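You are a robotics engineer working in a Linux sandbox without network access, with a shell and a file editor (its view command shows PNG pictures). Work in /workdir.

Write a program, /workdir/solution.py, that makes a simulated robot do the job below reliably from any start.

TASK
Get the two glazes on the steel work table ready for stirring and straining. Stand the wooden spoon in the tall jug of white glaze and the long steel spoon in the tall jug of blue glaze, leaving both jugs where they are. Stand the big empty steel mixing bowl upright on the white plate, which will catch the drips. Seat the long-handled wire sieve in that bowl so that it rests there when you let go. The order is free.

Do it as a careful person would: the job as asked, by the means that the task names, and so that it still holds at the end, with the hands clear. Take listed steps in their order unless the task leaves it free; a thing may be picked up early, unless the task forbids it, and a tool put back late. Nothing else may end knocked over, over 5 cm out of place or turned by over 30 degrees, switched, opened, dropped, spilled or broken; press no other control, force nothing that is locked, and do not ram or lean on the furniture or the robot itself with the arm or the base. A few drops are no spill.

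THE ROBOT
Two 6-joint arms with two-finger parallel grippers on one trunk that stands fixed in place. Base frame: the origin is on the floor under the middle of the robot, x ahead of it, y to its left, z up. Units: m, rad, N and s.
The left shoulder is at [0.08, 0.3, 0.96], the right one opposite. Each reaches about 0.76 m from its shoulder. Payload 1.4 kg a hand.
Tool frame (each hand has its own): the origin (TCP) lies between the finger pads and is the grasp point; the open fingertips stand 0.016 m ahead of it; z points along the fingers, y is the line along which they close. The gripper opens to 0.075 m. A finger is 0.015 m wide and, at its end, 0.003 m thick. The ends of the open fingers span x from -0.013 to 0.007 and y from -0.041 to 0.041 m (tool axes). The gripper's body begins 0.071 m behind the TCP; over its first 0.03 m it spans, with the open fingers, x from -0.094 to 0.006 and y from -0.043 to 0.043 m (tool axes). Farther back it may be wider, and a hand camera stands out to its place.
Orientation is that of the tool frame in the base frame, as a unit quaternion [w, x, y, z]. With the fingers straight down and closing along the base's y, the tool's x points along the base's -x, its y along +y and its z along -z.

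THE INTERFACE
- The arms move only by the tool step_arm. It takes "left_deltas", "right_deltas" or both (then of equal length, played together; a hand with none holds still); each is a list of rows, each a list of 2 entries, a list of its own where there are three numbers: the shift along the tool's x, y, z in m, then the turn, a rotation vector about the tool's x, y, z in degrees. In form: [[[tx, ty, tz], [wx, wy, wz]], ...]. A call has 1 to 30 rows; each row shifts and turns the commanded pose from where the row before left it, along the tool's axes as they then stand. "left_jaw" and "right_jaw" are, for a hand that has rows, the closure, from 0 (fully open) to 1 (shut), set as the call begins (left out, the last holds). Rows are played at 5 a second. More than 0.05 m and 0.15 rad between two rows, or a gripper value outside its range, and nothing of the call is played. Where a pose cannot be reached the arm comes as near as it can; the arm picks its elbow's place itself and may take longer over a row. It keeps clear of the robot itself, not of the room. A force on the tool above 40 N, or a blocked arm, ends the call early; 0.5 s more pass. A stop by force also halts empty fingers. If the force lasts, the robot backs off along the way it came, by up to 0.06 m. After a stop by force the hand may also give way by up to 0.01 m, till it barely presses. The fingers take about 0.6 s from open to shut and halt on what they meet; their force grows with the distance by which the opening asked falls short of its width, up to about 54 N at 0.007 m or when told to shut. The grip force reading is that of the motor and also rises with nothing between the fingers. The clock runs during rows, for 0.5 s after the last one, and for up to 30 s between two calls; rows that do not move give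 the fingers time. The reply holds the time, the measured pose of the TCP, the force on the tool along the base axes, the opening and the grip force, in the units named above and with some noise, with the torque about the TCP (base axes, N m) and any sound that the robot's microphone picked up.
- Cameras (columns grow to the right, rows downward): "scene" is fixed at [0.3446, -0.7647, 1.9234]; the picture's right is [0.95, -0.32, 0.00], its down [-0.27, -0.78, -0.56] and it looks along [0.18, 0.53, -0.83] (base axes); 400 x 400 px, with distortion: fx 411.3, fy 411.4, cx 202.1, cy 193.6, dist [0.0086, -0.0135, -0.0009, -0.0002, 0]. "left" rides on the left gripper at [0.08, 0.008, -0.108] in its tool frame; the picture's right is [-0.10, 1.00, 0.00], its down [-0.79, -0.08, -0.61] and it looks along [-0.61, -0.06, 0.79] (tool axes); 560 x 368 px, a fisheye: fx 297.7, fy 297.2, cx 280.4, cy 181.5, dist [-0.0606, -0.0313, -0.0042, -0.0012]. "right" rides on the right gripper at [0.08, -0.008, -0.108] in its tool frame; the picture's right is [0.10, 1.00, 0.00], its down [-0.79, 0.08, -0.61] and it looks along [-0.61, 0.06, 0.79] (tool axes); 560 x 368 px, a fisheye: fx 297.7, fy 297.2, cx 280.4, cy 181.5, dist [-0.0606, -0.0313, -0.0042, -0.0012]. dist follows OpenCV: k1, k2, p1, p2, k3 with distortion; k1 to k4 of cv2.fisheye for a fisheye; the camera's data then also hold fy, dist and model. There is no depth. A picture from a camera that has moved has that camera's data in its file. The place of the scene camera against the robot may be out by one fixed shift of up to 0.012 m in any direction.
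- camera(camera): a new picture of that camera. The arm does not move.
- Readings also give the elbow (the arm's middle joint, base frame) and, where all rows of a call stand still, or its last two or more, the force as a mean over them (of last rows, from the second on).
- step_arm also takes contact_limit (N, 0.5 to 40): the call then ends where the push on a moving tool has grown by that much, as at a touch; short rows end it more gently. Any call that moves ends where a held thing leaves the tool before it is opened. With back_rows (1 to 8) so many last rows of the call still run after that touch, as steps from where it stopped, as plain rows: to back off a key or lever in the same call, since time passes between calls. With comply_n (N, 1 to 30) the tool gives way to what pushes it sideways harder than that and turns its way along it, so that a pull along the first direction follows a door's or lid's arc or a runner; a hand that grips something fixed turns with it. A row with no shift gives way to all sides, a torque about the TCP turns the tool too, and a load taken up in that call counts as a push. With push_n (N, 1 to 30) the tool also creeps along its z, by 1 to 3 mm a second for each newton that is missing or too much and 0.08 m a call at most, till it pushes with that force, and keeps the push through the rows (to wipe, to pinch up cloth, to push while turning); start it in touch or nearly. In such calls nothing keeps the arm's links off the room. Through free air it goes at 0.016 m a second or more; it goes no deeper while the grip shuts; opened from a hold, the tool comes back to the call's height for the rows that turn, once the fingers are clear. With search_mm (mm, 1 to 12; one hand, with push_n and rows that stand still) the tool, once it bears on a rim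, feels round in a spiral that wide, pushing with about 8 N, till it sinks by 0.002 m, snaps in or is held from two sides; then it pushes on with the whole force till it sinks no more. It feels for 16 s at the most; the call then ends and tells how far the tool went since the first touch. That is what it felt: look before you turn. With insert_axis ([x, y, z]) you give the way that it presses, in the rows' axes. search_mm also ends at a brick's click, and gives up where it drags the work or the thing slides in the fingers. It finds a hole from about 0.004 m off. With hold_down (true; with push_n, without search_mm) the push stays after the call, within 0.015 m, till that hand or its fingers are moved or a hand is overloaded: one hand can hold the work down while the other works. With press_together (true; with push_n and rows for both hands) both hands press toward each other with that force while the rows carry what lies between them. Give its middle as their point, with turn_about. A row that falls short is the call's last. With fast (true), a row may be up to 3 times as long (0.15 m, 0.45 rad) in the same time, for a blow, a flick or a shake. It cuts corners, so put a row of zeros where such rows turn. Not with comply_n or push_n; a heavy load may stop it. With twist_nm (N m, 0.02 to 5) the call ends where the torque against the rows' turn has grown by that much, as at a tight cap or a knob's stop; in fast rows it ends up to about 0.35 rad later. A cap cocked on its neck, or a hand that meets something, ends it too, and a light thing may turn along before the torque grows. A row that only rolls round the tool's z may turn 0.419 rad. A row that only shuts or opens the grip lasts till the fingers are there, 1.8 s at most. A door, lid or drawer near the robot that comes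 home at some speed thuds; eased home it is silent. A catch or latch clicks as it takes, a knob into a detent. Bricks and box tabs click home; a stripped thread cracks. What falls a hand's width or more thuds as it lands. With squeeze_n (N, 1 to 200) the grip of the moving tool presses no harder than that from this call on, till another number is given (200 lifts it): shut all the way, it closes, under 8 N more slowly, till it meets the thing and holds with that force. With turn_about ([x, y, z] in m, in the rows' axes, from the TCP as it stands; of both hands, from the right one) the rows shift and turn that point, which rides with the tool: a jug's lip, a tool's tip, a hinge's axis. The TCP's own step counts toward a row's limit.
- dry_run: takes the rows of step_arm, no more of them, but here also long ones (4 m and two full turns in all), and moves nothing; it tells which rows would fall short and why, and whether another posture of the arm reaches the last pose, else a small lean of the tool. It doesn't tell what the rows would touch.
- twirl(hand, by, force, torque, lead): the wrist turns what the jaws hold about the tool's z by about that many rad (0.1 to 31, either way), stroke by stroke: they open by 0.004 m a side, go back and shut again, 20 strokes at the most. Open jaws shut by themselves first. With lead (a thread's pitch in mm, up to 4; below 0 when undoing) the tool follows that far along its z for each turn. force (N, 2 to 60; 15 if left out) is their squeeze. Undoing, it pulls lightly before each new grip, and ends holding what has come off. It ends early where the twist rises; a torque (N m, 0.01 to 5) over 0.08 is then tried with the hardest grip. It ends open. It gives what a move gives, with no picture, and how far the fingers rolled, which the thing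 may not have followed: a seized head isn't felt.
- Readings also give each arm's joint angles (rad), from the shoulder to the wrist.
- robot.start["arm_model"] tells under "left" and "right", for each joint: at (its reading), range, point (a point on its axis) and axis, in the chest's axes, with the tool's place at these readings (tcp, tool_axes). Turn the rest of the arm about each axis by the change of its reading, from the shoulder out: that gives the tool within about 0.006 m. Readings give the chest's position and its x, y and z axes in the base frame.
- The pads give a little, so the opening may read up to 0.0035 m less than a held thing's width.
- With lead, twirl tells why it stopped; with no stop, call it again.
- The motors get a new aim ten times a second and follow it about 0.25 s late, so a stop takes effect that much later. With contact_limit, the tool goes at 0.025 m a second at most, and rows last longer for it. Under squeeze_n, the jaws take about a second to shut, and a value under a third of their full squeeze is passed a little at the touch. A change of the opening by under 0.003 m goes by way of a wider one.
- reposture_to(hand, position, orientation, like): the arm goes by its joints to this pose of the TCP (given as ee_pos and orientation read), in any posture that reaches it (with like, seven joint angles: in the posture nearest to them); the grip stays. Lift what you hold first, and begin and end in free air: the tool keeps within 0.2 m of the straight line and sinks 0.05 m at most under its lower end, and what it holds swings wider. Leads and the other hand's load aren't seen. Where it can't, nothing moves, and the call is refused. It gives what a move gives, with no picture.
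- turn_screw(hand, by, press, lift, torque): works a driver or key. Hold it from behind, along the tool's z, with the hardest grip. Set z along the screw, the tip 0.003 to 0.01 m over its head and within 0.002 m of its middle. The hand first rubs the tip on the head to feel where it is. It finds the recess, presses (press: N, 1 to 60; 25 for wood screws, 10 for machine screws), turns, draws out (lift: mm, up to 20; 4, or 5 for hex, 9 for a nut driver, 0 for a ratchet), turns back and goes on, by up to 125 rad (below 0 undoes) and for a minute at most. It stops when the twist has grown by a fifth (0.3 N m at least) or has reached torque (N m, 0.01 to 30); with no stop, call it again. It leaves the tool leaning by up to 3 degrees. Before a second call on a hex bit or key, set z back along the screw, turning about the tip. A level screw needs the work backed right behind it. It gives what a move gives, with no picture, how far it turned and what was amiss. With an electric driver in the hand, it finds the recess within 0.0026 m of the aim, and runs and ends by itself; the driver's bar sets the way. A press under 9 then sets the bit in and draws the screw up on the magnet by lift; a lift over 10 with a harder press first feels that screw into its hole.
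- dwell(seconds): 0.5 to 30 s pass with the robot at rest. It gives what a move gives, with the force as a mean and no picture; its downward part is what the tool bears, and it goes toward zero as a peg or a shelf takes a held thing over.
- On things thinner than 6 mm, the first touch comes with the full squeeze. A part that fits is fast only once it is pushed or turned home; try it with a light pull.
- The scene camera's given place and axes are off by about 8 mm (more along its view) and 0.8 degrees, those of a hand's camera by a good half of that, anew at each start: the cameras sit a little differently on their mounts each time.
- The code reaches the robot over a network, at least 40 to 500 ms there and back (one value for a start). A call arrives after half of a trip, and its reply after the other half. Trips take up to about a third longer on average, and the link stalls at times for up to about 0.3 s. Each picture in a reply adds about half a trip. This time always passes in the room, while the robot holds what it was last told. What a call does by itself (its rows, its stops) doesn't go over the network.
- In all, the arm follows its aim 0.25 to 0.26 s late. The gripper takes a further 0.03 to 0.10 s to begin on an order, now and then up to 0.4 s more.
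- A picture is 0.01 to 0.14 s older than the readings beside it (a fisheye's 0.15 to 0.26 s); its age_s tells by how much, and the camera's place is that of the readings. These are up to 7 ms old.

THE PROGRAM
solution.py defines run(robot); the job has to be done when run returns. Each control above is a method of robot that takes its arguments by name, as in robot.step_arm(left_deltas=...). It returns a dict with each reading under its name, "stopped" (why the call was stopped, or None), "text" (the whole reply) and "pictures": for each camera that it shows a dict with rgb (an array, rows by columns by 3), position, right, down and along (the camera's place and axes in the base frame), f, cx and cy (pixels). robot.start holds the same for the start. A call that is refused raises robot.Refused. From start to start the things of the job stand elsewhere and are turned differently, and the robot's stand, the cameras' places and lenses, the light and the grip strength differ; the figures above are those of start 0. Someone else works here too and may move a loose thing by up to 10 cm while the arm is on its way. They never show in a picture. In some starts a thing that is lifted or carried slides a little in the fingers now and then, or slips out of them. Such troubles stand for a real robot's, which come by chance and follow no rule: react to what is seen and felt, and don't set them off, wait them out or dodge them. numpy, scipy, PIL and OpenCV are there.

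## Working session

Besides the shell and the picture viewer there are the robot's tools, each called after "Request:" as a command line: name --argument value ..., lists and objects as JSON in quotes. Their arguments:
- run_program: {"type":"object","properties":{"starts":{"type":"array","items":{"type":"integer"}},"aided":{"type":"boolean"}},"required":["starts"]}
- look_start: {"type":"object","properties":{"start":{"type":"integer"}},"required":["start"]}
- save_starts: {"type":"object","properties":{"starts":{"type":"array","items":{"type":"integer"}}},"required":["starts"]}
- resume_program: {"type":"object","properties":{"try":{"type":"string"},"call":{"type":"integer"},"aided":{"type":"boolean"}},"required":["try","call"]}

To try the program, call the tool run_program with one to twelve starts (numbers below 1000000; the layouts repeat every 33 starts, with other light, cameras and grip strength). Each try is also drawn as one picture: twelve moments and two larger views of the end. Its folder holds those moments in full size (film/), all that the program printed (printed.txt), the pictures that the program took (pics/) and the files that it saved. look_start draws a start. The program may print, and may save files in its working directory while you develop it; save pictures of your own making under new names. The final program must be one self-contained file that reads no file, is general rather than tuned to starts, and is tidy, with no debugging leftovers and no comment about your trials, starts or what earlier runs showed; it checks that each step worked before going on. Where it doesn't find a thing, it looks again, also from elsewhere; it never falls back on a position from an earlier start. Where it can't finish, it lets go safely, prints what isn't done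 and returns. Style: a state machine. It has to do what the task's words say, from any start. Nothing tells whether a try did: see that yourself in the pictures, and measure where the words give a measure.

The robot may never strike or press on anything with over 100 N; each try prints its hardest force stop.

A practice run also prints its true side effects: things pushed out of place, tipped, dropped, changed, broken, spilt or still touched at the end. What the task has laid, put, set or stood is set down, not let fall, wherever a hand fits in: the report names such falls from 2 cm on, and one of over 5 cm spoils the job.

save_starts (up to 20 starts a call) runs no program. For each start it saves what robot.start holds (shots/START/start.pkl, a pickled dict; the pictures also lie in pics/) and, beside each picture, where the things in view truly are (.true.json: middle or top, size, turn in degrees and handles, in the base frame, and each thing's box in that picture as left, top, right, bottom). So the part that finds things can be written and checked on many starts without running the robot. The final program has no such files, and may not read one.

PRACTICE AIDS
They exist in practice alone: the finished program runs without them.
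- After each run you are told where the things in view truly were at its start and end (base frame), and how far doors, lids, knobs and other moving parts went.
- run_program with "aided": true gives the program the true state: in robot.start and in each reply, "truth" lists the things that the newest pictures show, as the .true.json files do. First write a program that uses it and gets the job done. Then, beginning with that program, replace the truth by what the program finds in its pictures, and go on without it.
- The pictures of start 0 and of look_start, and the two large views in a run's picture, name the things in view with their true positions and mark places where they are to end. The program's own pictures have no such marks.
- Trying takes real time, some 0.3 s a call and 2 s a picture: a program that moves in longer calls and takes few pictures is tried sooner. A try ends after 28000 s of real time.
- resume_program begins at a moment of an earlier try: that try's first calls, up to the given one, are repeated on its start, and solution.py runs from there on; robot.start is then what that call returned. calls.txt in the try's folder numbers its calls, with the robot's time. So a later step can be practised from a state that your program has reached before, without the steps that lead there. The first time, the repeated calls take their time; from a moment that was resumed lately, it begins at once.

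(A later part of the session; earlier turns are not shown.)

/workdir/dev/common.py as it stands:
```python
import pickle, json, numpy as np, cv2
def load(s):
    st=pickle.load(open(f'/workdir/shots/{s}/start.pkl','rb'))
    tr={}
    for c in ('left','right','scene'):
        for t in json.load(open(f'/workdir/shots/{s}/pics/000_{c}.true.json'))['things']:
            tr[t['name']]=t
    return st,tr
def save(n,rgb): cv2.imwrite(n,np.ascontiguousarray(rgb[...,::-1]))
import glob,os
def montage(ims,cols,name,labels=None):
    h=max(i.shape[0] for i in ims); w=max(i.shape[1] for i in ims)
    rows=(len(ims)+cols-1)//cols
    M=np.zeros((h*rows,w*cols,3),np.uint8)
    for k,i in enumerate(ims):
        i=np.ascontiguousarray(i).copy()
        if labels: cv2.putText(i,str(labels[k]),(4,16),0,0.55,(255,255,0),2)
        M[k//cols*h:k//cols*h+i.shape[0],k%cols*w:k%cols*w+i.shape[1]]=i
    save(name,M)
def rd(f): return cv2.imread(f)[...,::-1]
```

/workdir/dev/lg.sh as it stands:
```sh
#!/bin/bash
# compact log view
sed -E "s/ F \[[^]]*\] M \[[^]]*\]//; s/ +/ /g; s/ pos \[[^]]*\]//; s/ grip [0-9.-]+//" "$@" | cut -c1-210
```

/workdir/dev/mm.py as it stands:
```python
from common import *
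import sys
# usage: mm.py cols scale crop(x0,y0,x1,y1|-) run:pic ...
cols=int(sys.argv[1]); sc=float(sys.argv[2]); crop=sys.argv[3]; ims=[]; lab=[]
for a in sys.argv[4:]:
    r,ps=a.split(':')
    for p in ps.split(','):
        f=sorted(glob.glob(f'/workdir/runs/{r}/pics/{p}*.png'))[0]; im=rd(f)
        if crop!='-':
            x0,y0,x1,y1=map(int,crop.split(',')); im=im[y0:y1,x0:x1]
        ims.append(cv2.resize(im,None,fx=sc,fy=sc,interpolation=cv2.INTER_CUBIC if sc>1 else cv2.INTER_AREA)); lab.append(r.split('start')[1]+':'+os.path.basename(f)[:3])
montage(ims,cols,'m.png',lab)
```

View /workdir/dev/m.png

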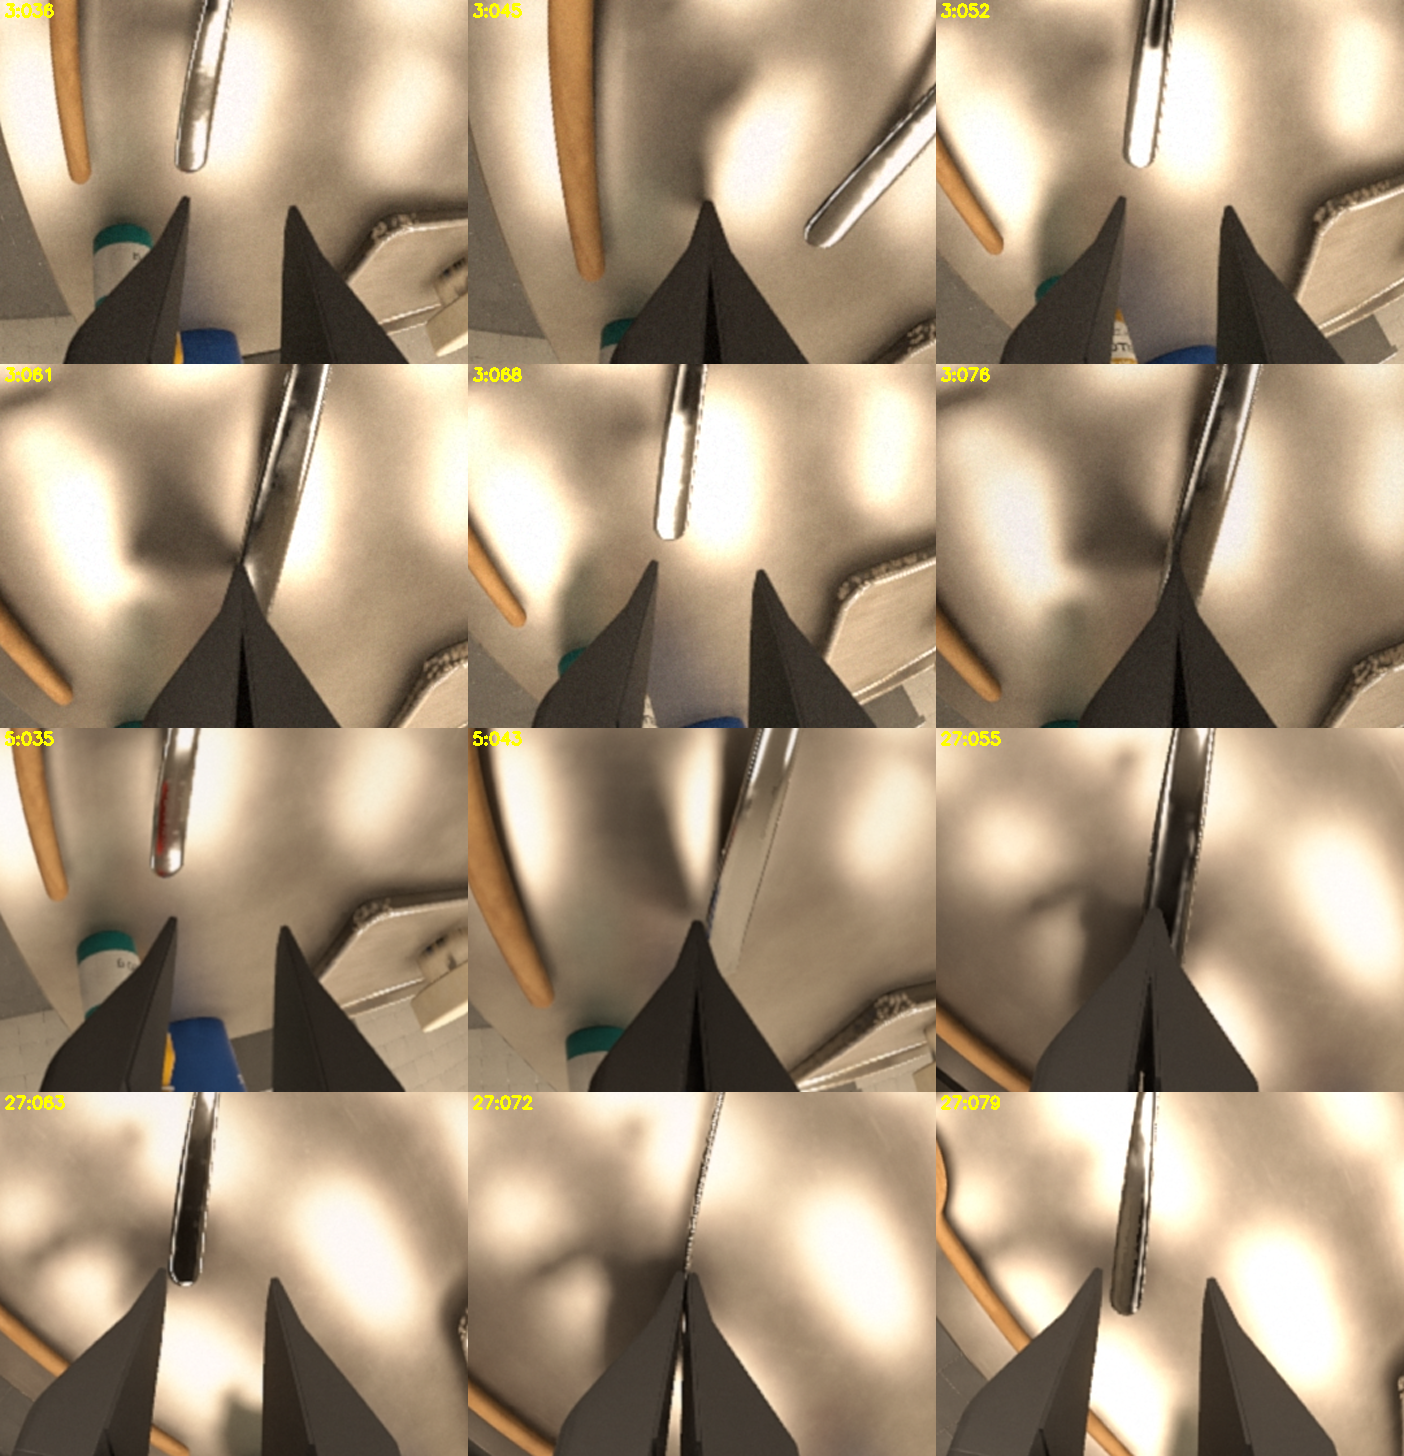

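```bash
cd /workdir/dev; ls ../runs/011_start13/pics | grep right.png | tr '\n' ' ';ls ../runs/011_start2/pics | grep right.png | tr '\n' ' '; cat ../runs/011_start27/pics/072_right.json | head -c 600; ls ../runs/011_start27/pics | grep -c true; python mm.py 3 1 - 011_start27:072,095,014,020 011_start2:015,021,044,050 011_start13:020; grep -A8 'steel spoon 0' ../runs/011_start13/log.txt | ./lg.sh; grep -A10 'steel spoon' ../runs/011_start4/log.txt | ./lg.sh | grep -E 'steel|grasp|shut|off'
```

```text
000_right.png 007_right.png 016_right.png 022_right.png 037_right.png 046_right.png 053_right.png 066_right.png 072_right.png 079_right.png 000_right.png 006_right.png 015_right.png 021_right.png 036_right.png 044_right.png 051_right.png 063_right.png 071_right.png 079_right.png 087_right.png 094_right.png {"position": [0.557, -0.4535, 1.0429], "right": [0.7647, -0.6307, 0.132], "down": [-0.5923, -0.6072, 0.5297], "along": [-0.2539, -0.4832, -0.8379], "f": 297.7, "cx": 280.4, "cy": 181.5, "fy": 297.2, "dist": [-0.0606, -0.0313, -0.0042, -0.0012], "model": "fisheye", "age_s": 0.232}0
steel spoon 0
 hover t 68.0 lag [ 4. 2. 10.] [ 0.3 -0.2 -1.7 0.5 0.2 -0.4] open 0.036 
 grasp 2.71 [-0.086 0. 0.02 ] [-0.259 -0.084 -0.962] [-23. 49. 34. 87. -12. 67.]
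 settled t 74.2 lag [ 1. 1. -6.] [ 0.1 1.1 -0.7 0.4 0.1 -0.2] open 0.036 
 near t 76.1 lag [0. 1. 3.] [ 0.1 -0.5 0.3 -0.2 0. -0.1] open 0.036 
 touch t 79.3 lag [ 2. -0. 14.] [ 0.1 -1.6 -0.1 -0. -0.2 0. ] open 0.036 
 off [ 0.3 -0.3 -1.4]
 shut t 81.5 lag [-3. 0. 13.] [-0. -1.6 0. 0.9 -0.2 -0.3] open 0.0158 
 ([0.52, -0.4, 0.911], 89.0, 4)
steel spoon 0
 grasp 3.28 [-0.086 0. 0.022] [-0.259 -0.168 -0.951] [-29. 49. 34. 81. -8. 61.]
 off [-0.2 -1. 0. ]
 shut t 81.2 lag [ 0. -0. 14.] [ 0. -1. -1.2 1.1 -0.1 -0.1] open 0.0154 
 MOVED steel spoon [ 0.52 -0.45 0.9 ] [ 0.527 -0.45 0.9 ] yaw 90.0 99.0 17
steel spoon 1
 grasp 4.17 [-0.086 0. 0.022] [-0.342 -0.163 -0.925] [-27. 52. 30. 79. -11. 54.]
 off [-0.4 -0.9 0.2]
 shut t 103.1 lag [ 3. -4. 18.] [-0.2 -1.4 -1.1 0.1 -0. -0.2] open 0.0019 
 MOVED steel spoon [ 0.527 -0.45 0.9 ] [ 0.474 -0.468 0.9 ] yaw 99.0 117.0 14
steel spoon 2
 grasp 4.61 [-0.086 0. 0.019] [-0.342 -0. -0.94 ] [-27. 54. 26. 84. -12. 34.]
 off [-0.6 -1.4 0.5]
 shut t 127.8 lag [ 7. -2. 18.] [ 0. -0.7 -2.5 0.6 0.4 0.1] open 0.0154 Traceback (most recent call last):
  File "/workdir/dev/mm.py", line 8, in <module>
    f=sorted(glob.glob(f'/workdir/runs/{r}/pics/{p}*.png'))[0]; im=rd(f)
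      ~~~~~~~~~~~~~~~~~~~~~~~~~~~~~~~~~~~~~~~~~~~~~~~~~~~~~^^^
IndexError: list index out of range
```

```bash
cd /workdir/dev; python mm.py 3 1 - 011_start27:072,095,014,020 011_start2:015,021,044,051 011_start13:016,022,046,079
```

```text
(no output)
```

View /workdir/dev/m.png

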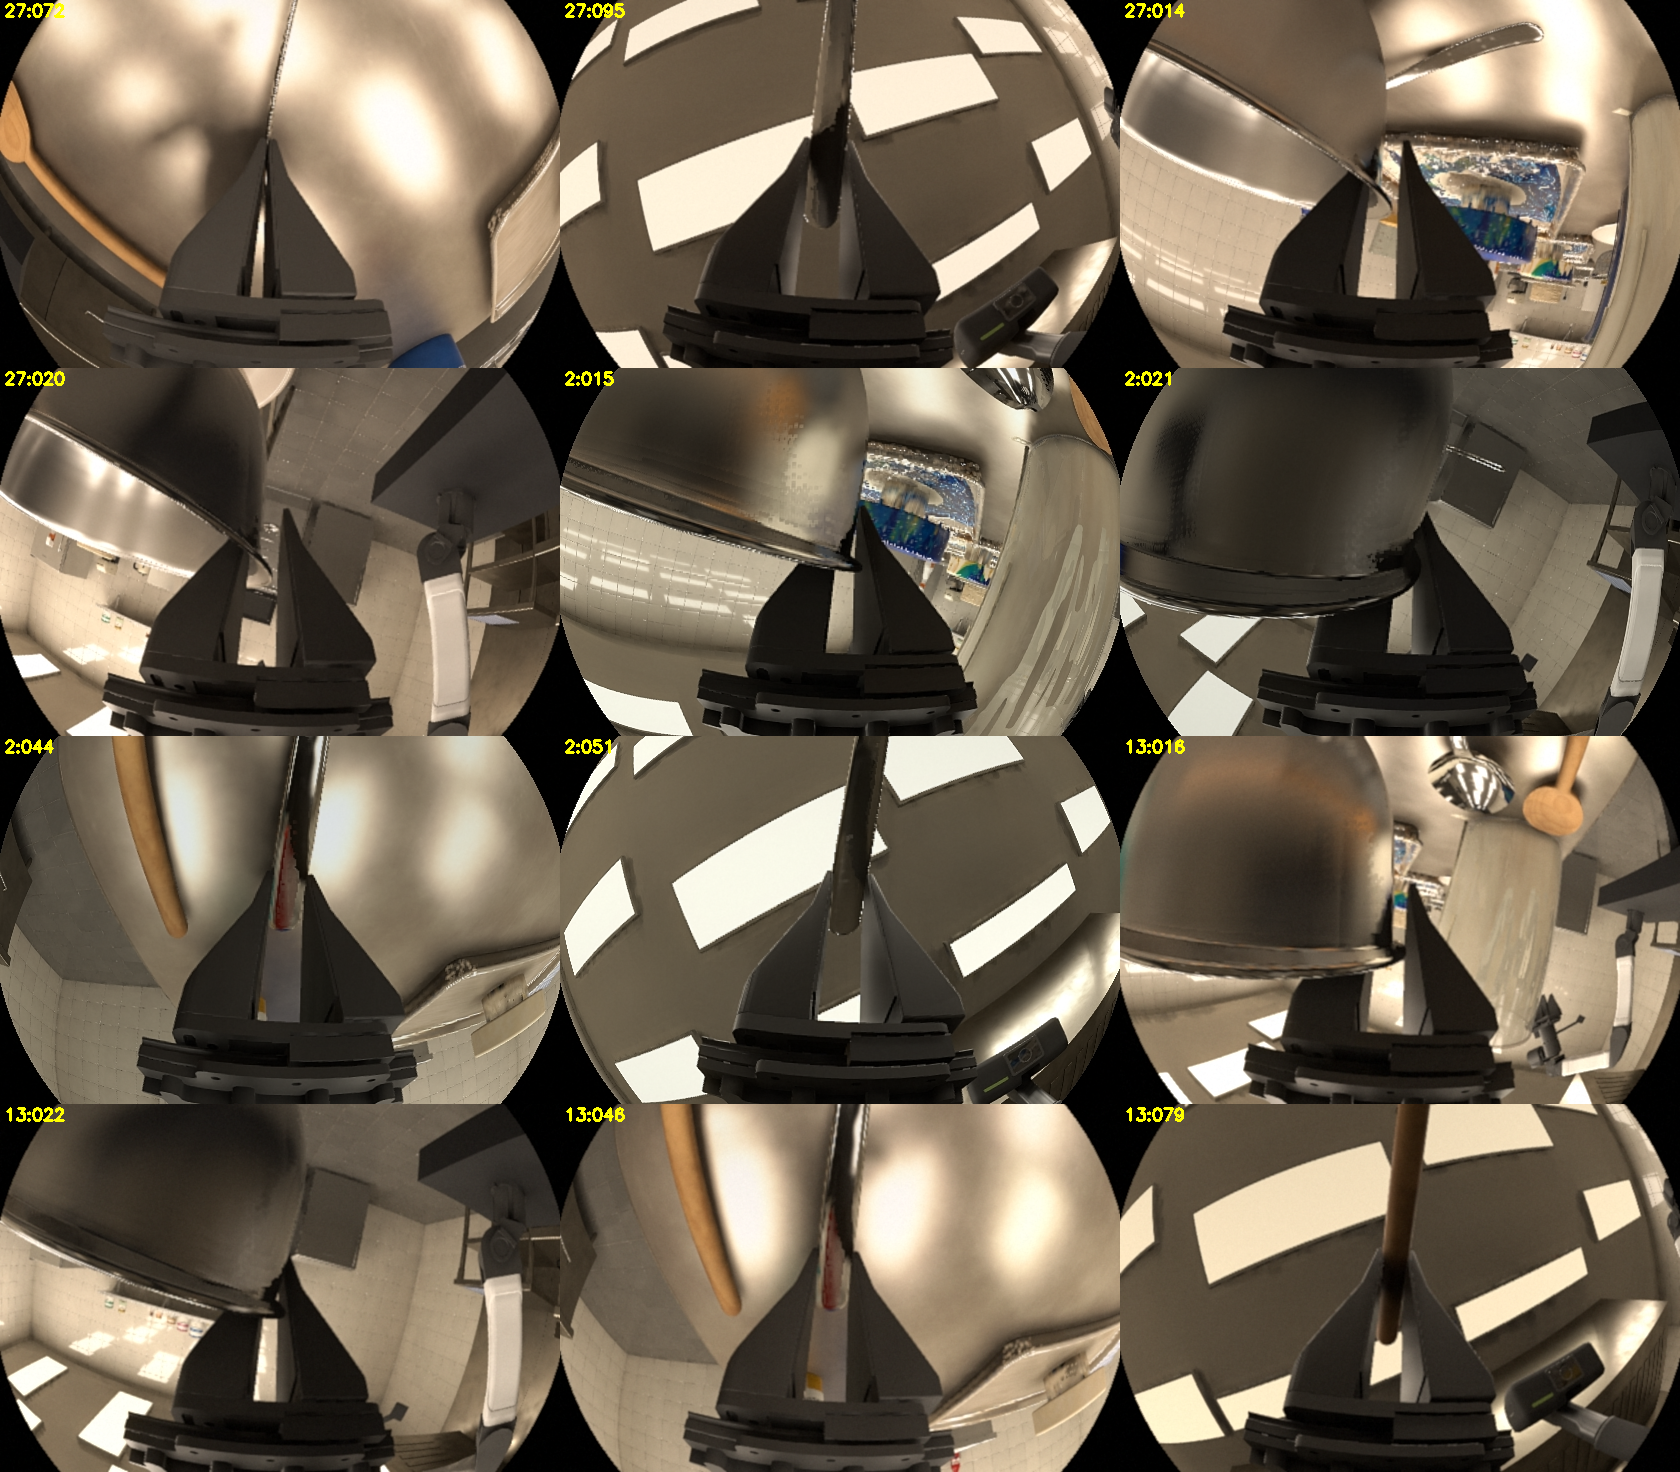

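```bash
cd /workdir/dev; for s in 2 3 4 5 13 27; do echo $s $(ls ../runs/011_start$s/pics | grep left.png | tr '\n' ' '); awk '/^sieve/,0' ../runs/011_start$s/log.txt | grep -E 'grasp|off|shut|lift t|over t' | sed -E 's/ +/ /g; s/ lag.* M / M /; s/pos [^]]*\]//' | tr '\n' ';' | cut -c1-600; echo; done; grep -h 'shut t' ../runs/011_start*/log.txt | awk '{print $(NF-2),$NF}' | tr '\n' ';'
```

```text
2 000_left.png 106_left.png 112_left.png 117_left.png
 hover t 155.7  M [-0.09, 0.06, 0.08] open 0.0601 grip 0.1 ; grasp 0.01 [0.165 0. 0.062] [-0.719 -0. -0.695] [ 54. -6. 108. 42. -31. 36.]; off [-1.4 -0.2 -4.1]; shut t 162.0  M [0.06, -0.03, -0.02] open 0.0256 grip 52.6 ; lift t 164.5  M [-0.02, 0.23, 0.0] open 0.0256 grip 52.5 ; over t 170.3  M [-0.04, 0.13, -0.06] open 0.0255 grip 53.3 ; off [ 3.5 -1.2 -1.3];

3 000_left.png 122_left.png 128_left.png 133_left.png
 hover t 190.9  M [-0.05, 0.07, 0.06] open 0.06 grip 0.1 ; grasp 0.00 [0.165 0. 0.062] [-0.719 -0. -0.695] [ 55. 6. 93. 65. -44. 69.]; off [-0.7 -1.1 0.6]; shut t 198.3  M [0.0, -0.09, -0.08] open 0.0255 grip 57.9 ; lift t 201.1  M [0.12, 0.15, -0.03] open 0.0255 grip 58.3 ; over t 207.3  M [0.06, 0.1, -0.05] open 0.0255 grip 58.2 ; off [ 4.6 -0.8 -0.5];

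4 000_left.png 132_left.png 140_left.png 148_left.png 156_left.png 161_left.png
 hover t 201.5  M [-0.03, 0.02, -0.02] open 0.0599 grip 0.1 ; grasp 2.97 [0.2 0. 0.059] [ 0.407 -0.312 -0.858] [ 37. 52. 24. 73. 5. -50.]; off [-0.2 -0.4 -4.7]; hover t 231.4  M [-0.04, 0.09, 0.02] open 0.0599 grip 0.1 ; grasp 0.00 [0.165 0. 0.062] [-0.719 -0. -0.695] [ 46. 14. 84. 62. -42. 62.]; off [-0.7 0.4 0.2]; shut t 240.3  M [0.02, 0.0, -0.02] open 0.0254 grip 57.7 ; lift t 242.8  M [0.05, 0.14, 0.03] open 0.0254 grip 58.1 ; over t 248.4  M [0.1, 0.03, -0.07] open 0.0254 grip 58.1 ; off [ 4.9 -2.9 -1.1];

5 000_left.png 079_left.png 087_left.png 092_left.png
 hover t 112.8  M [-0.05, 0.06, 0.04] open 0.06 grip 0.1 ; grasp 0.00 [0.165 0. 0.062] [-0.719 -0. -0.695] [ 34. 15. 86. 39. -25. 27.]; off [-0.7 -0. 0.6]; shut t 121.3  M [0.04, 0.02, -0.01] open 0.0253 grip 59.8 ; lift t 123.7  M [0.0, 0.21, 0.03] open 0.0253 grip 60.2 ; over t 128.2  M [0.03, -0.05, -0.04] open 0.0253 grip 59.8 ; off [ 5.2 -4.2 -0.4];

13 000_left.png 091_left.png 097_left.png 104_left.png 110_left.png 115_left.png
 hover t 171.4  M [0.06, -0.02, -0.02] open 0.0601 grip 0.0 ; grasp 0.38 [0.2 0. 0.059] [ 0.07 0.173 -0.982] [ 20. 31. 57. 84. -7. -69.]; off [ 0.6 -0.1 1.7]; hover t 196.1  M [-0.03, 0.04, -0.02] open 0.0601 grip 0.1 ; grasp 0.00 [0.165 0. 0.062] [-0.719 -0. -0.695] [ 12. 1. 102. 42. 32. -37.]; off [0.1 1.2 2. ]; shut t 205.6  M [0.05, -0.04, 0.04] open 0.0251 grip 53.0 ; lift t 209.3  M [-0.13, 0.06, -0.01] open 0.0251 grip 53.0 ; over t 217.0  M [0.12, 0.12, 0.08] open 0.0248 grip 53.5 ; off [ 2.9 1.5 -2.6];

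27 000_left.png 142_left.png 150_left.png 155_left.png
 hover t 234.7  M [-0.07, 0.03, -0.03] open 0.0601 grip 0.2 ; grasp 0.00 [0.165 0. 0.062] [-0.719 -0. -0.695] [ 32. -11. 113. 36. -22. 23.]; off [-0.8 0.2 0.8]; shut t 243.2  M [0.06, -0.04, 0.0] open 0.0253 grip 56.4 ; lift t 245.8  M [-0.03, 0.22, 0.06] open 0.0253 grip 56.6 ; over t 251.3  M [0.07, 0.11, 0.02] open 0.0253 grip 55.9 ; off [ 3.1 -1.8 -3.8];

0.0125 52.9;0.0158 53.1;0.0112 52.9;0.0251 53.0;0.0085 53.0;0.016 53.0;0.0113 52.9;0.0112 52.7;0.0256 52.6;0.0132 57.2;0.0 39.0;0.0013 57.2;0.0158 57.0;0.0112 57.2;0.0253 56.4;0.0152 58.2;0.0 42.3;0.0 44.4;0.0 44.2;0.0 44.3;0.011 58.2;0.0255 57.9;0.013 58.6;0.0132 58.2;0.0154 57.8;0.0019 58.0;0.0154 57.9;0.0111 57.8;0.0254 57.7;0.0146 59.2;0.0 40.3;0.011 60.0;0.0253 59.8;
```

```bash
cd /workdir/dev; python mm.py 3 0.9 - 011_start5:079,087,092 011_start13:104,110,115 011_start4:132,140,161; cp m.png m1.png; python mm.py 4 1.0 - 011_start2:024,053,056,096,099,119 011_start13:024,055,058,117 011_start5:089,091 2>&1 | tail -1; ls ../runs/011_start2/pics | grep scene.png | tr '\n' ' '
```

```text
IndexError: list index out of range
000_scene.png 004_scene.png 017_scene.png 020_scene.png 030_scene.png 033_scene.png 047_scene.png 050_scene.png 060_scene.png 074_scene.png 077_scene.png 090_scene.png 093_scene.png 100_scene.png 103_scene.png 114_scene.png 116_scene.png 124_scene.png 127_scene.png 
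```

View /workdir/dev/m1.png

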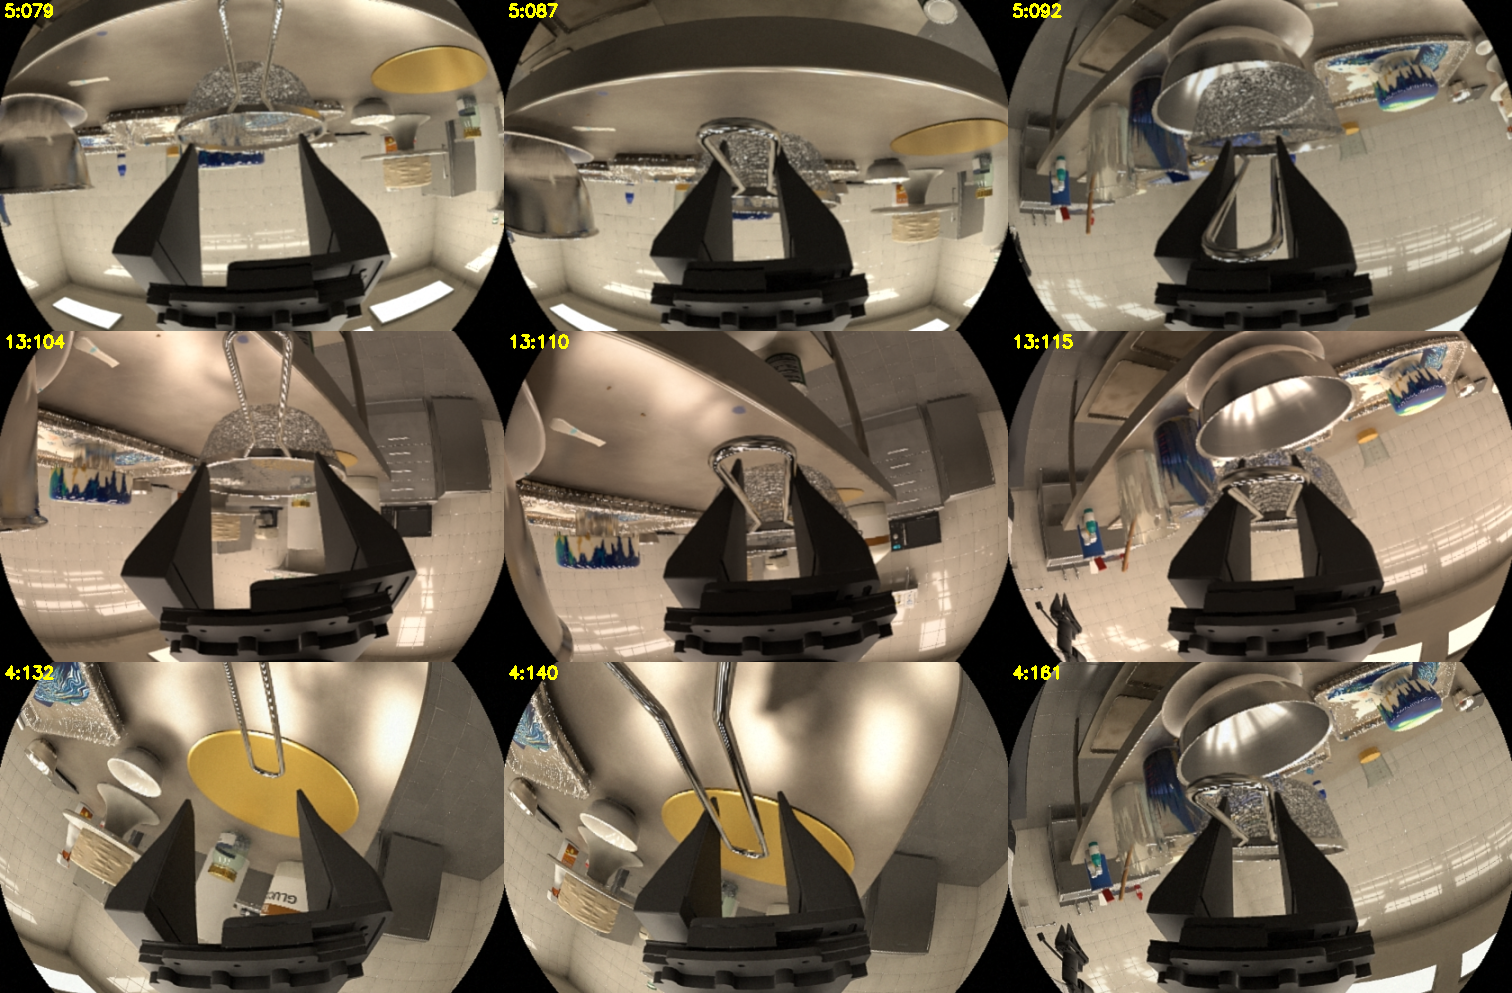

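```bash
cd /workdir/dev; ls ../runs/011_start13/pics | grep scene.png | cut -c1-3| tr '\n' ' '; python mm.py 4 2.0 60,20,280,260 011_start2:020,030,050,093,100,116,124,127 011_start13:021,052,078,114
```

```text
000 004 018 021 030 034 049 052 059 063 074 078 085 088 102 112 114 122 125 
```

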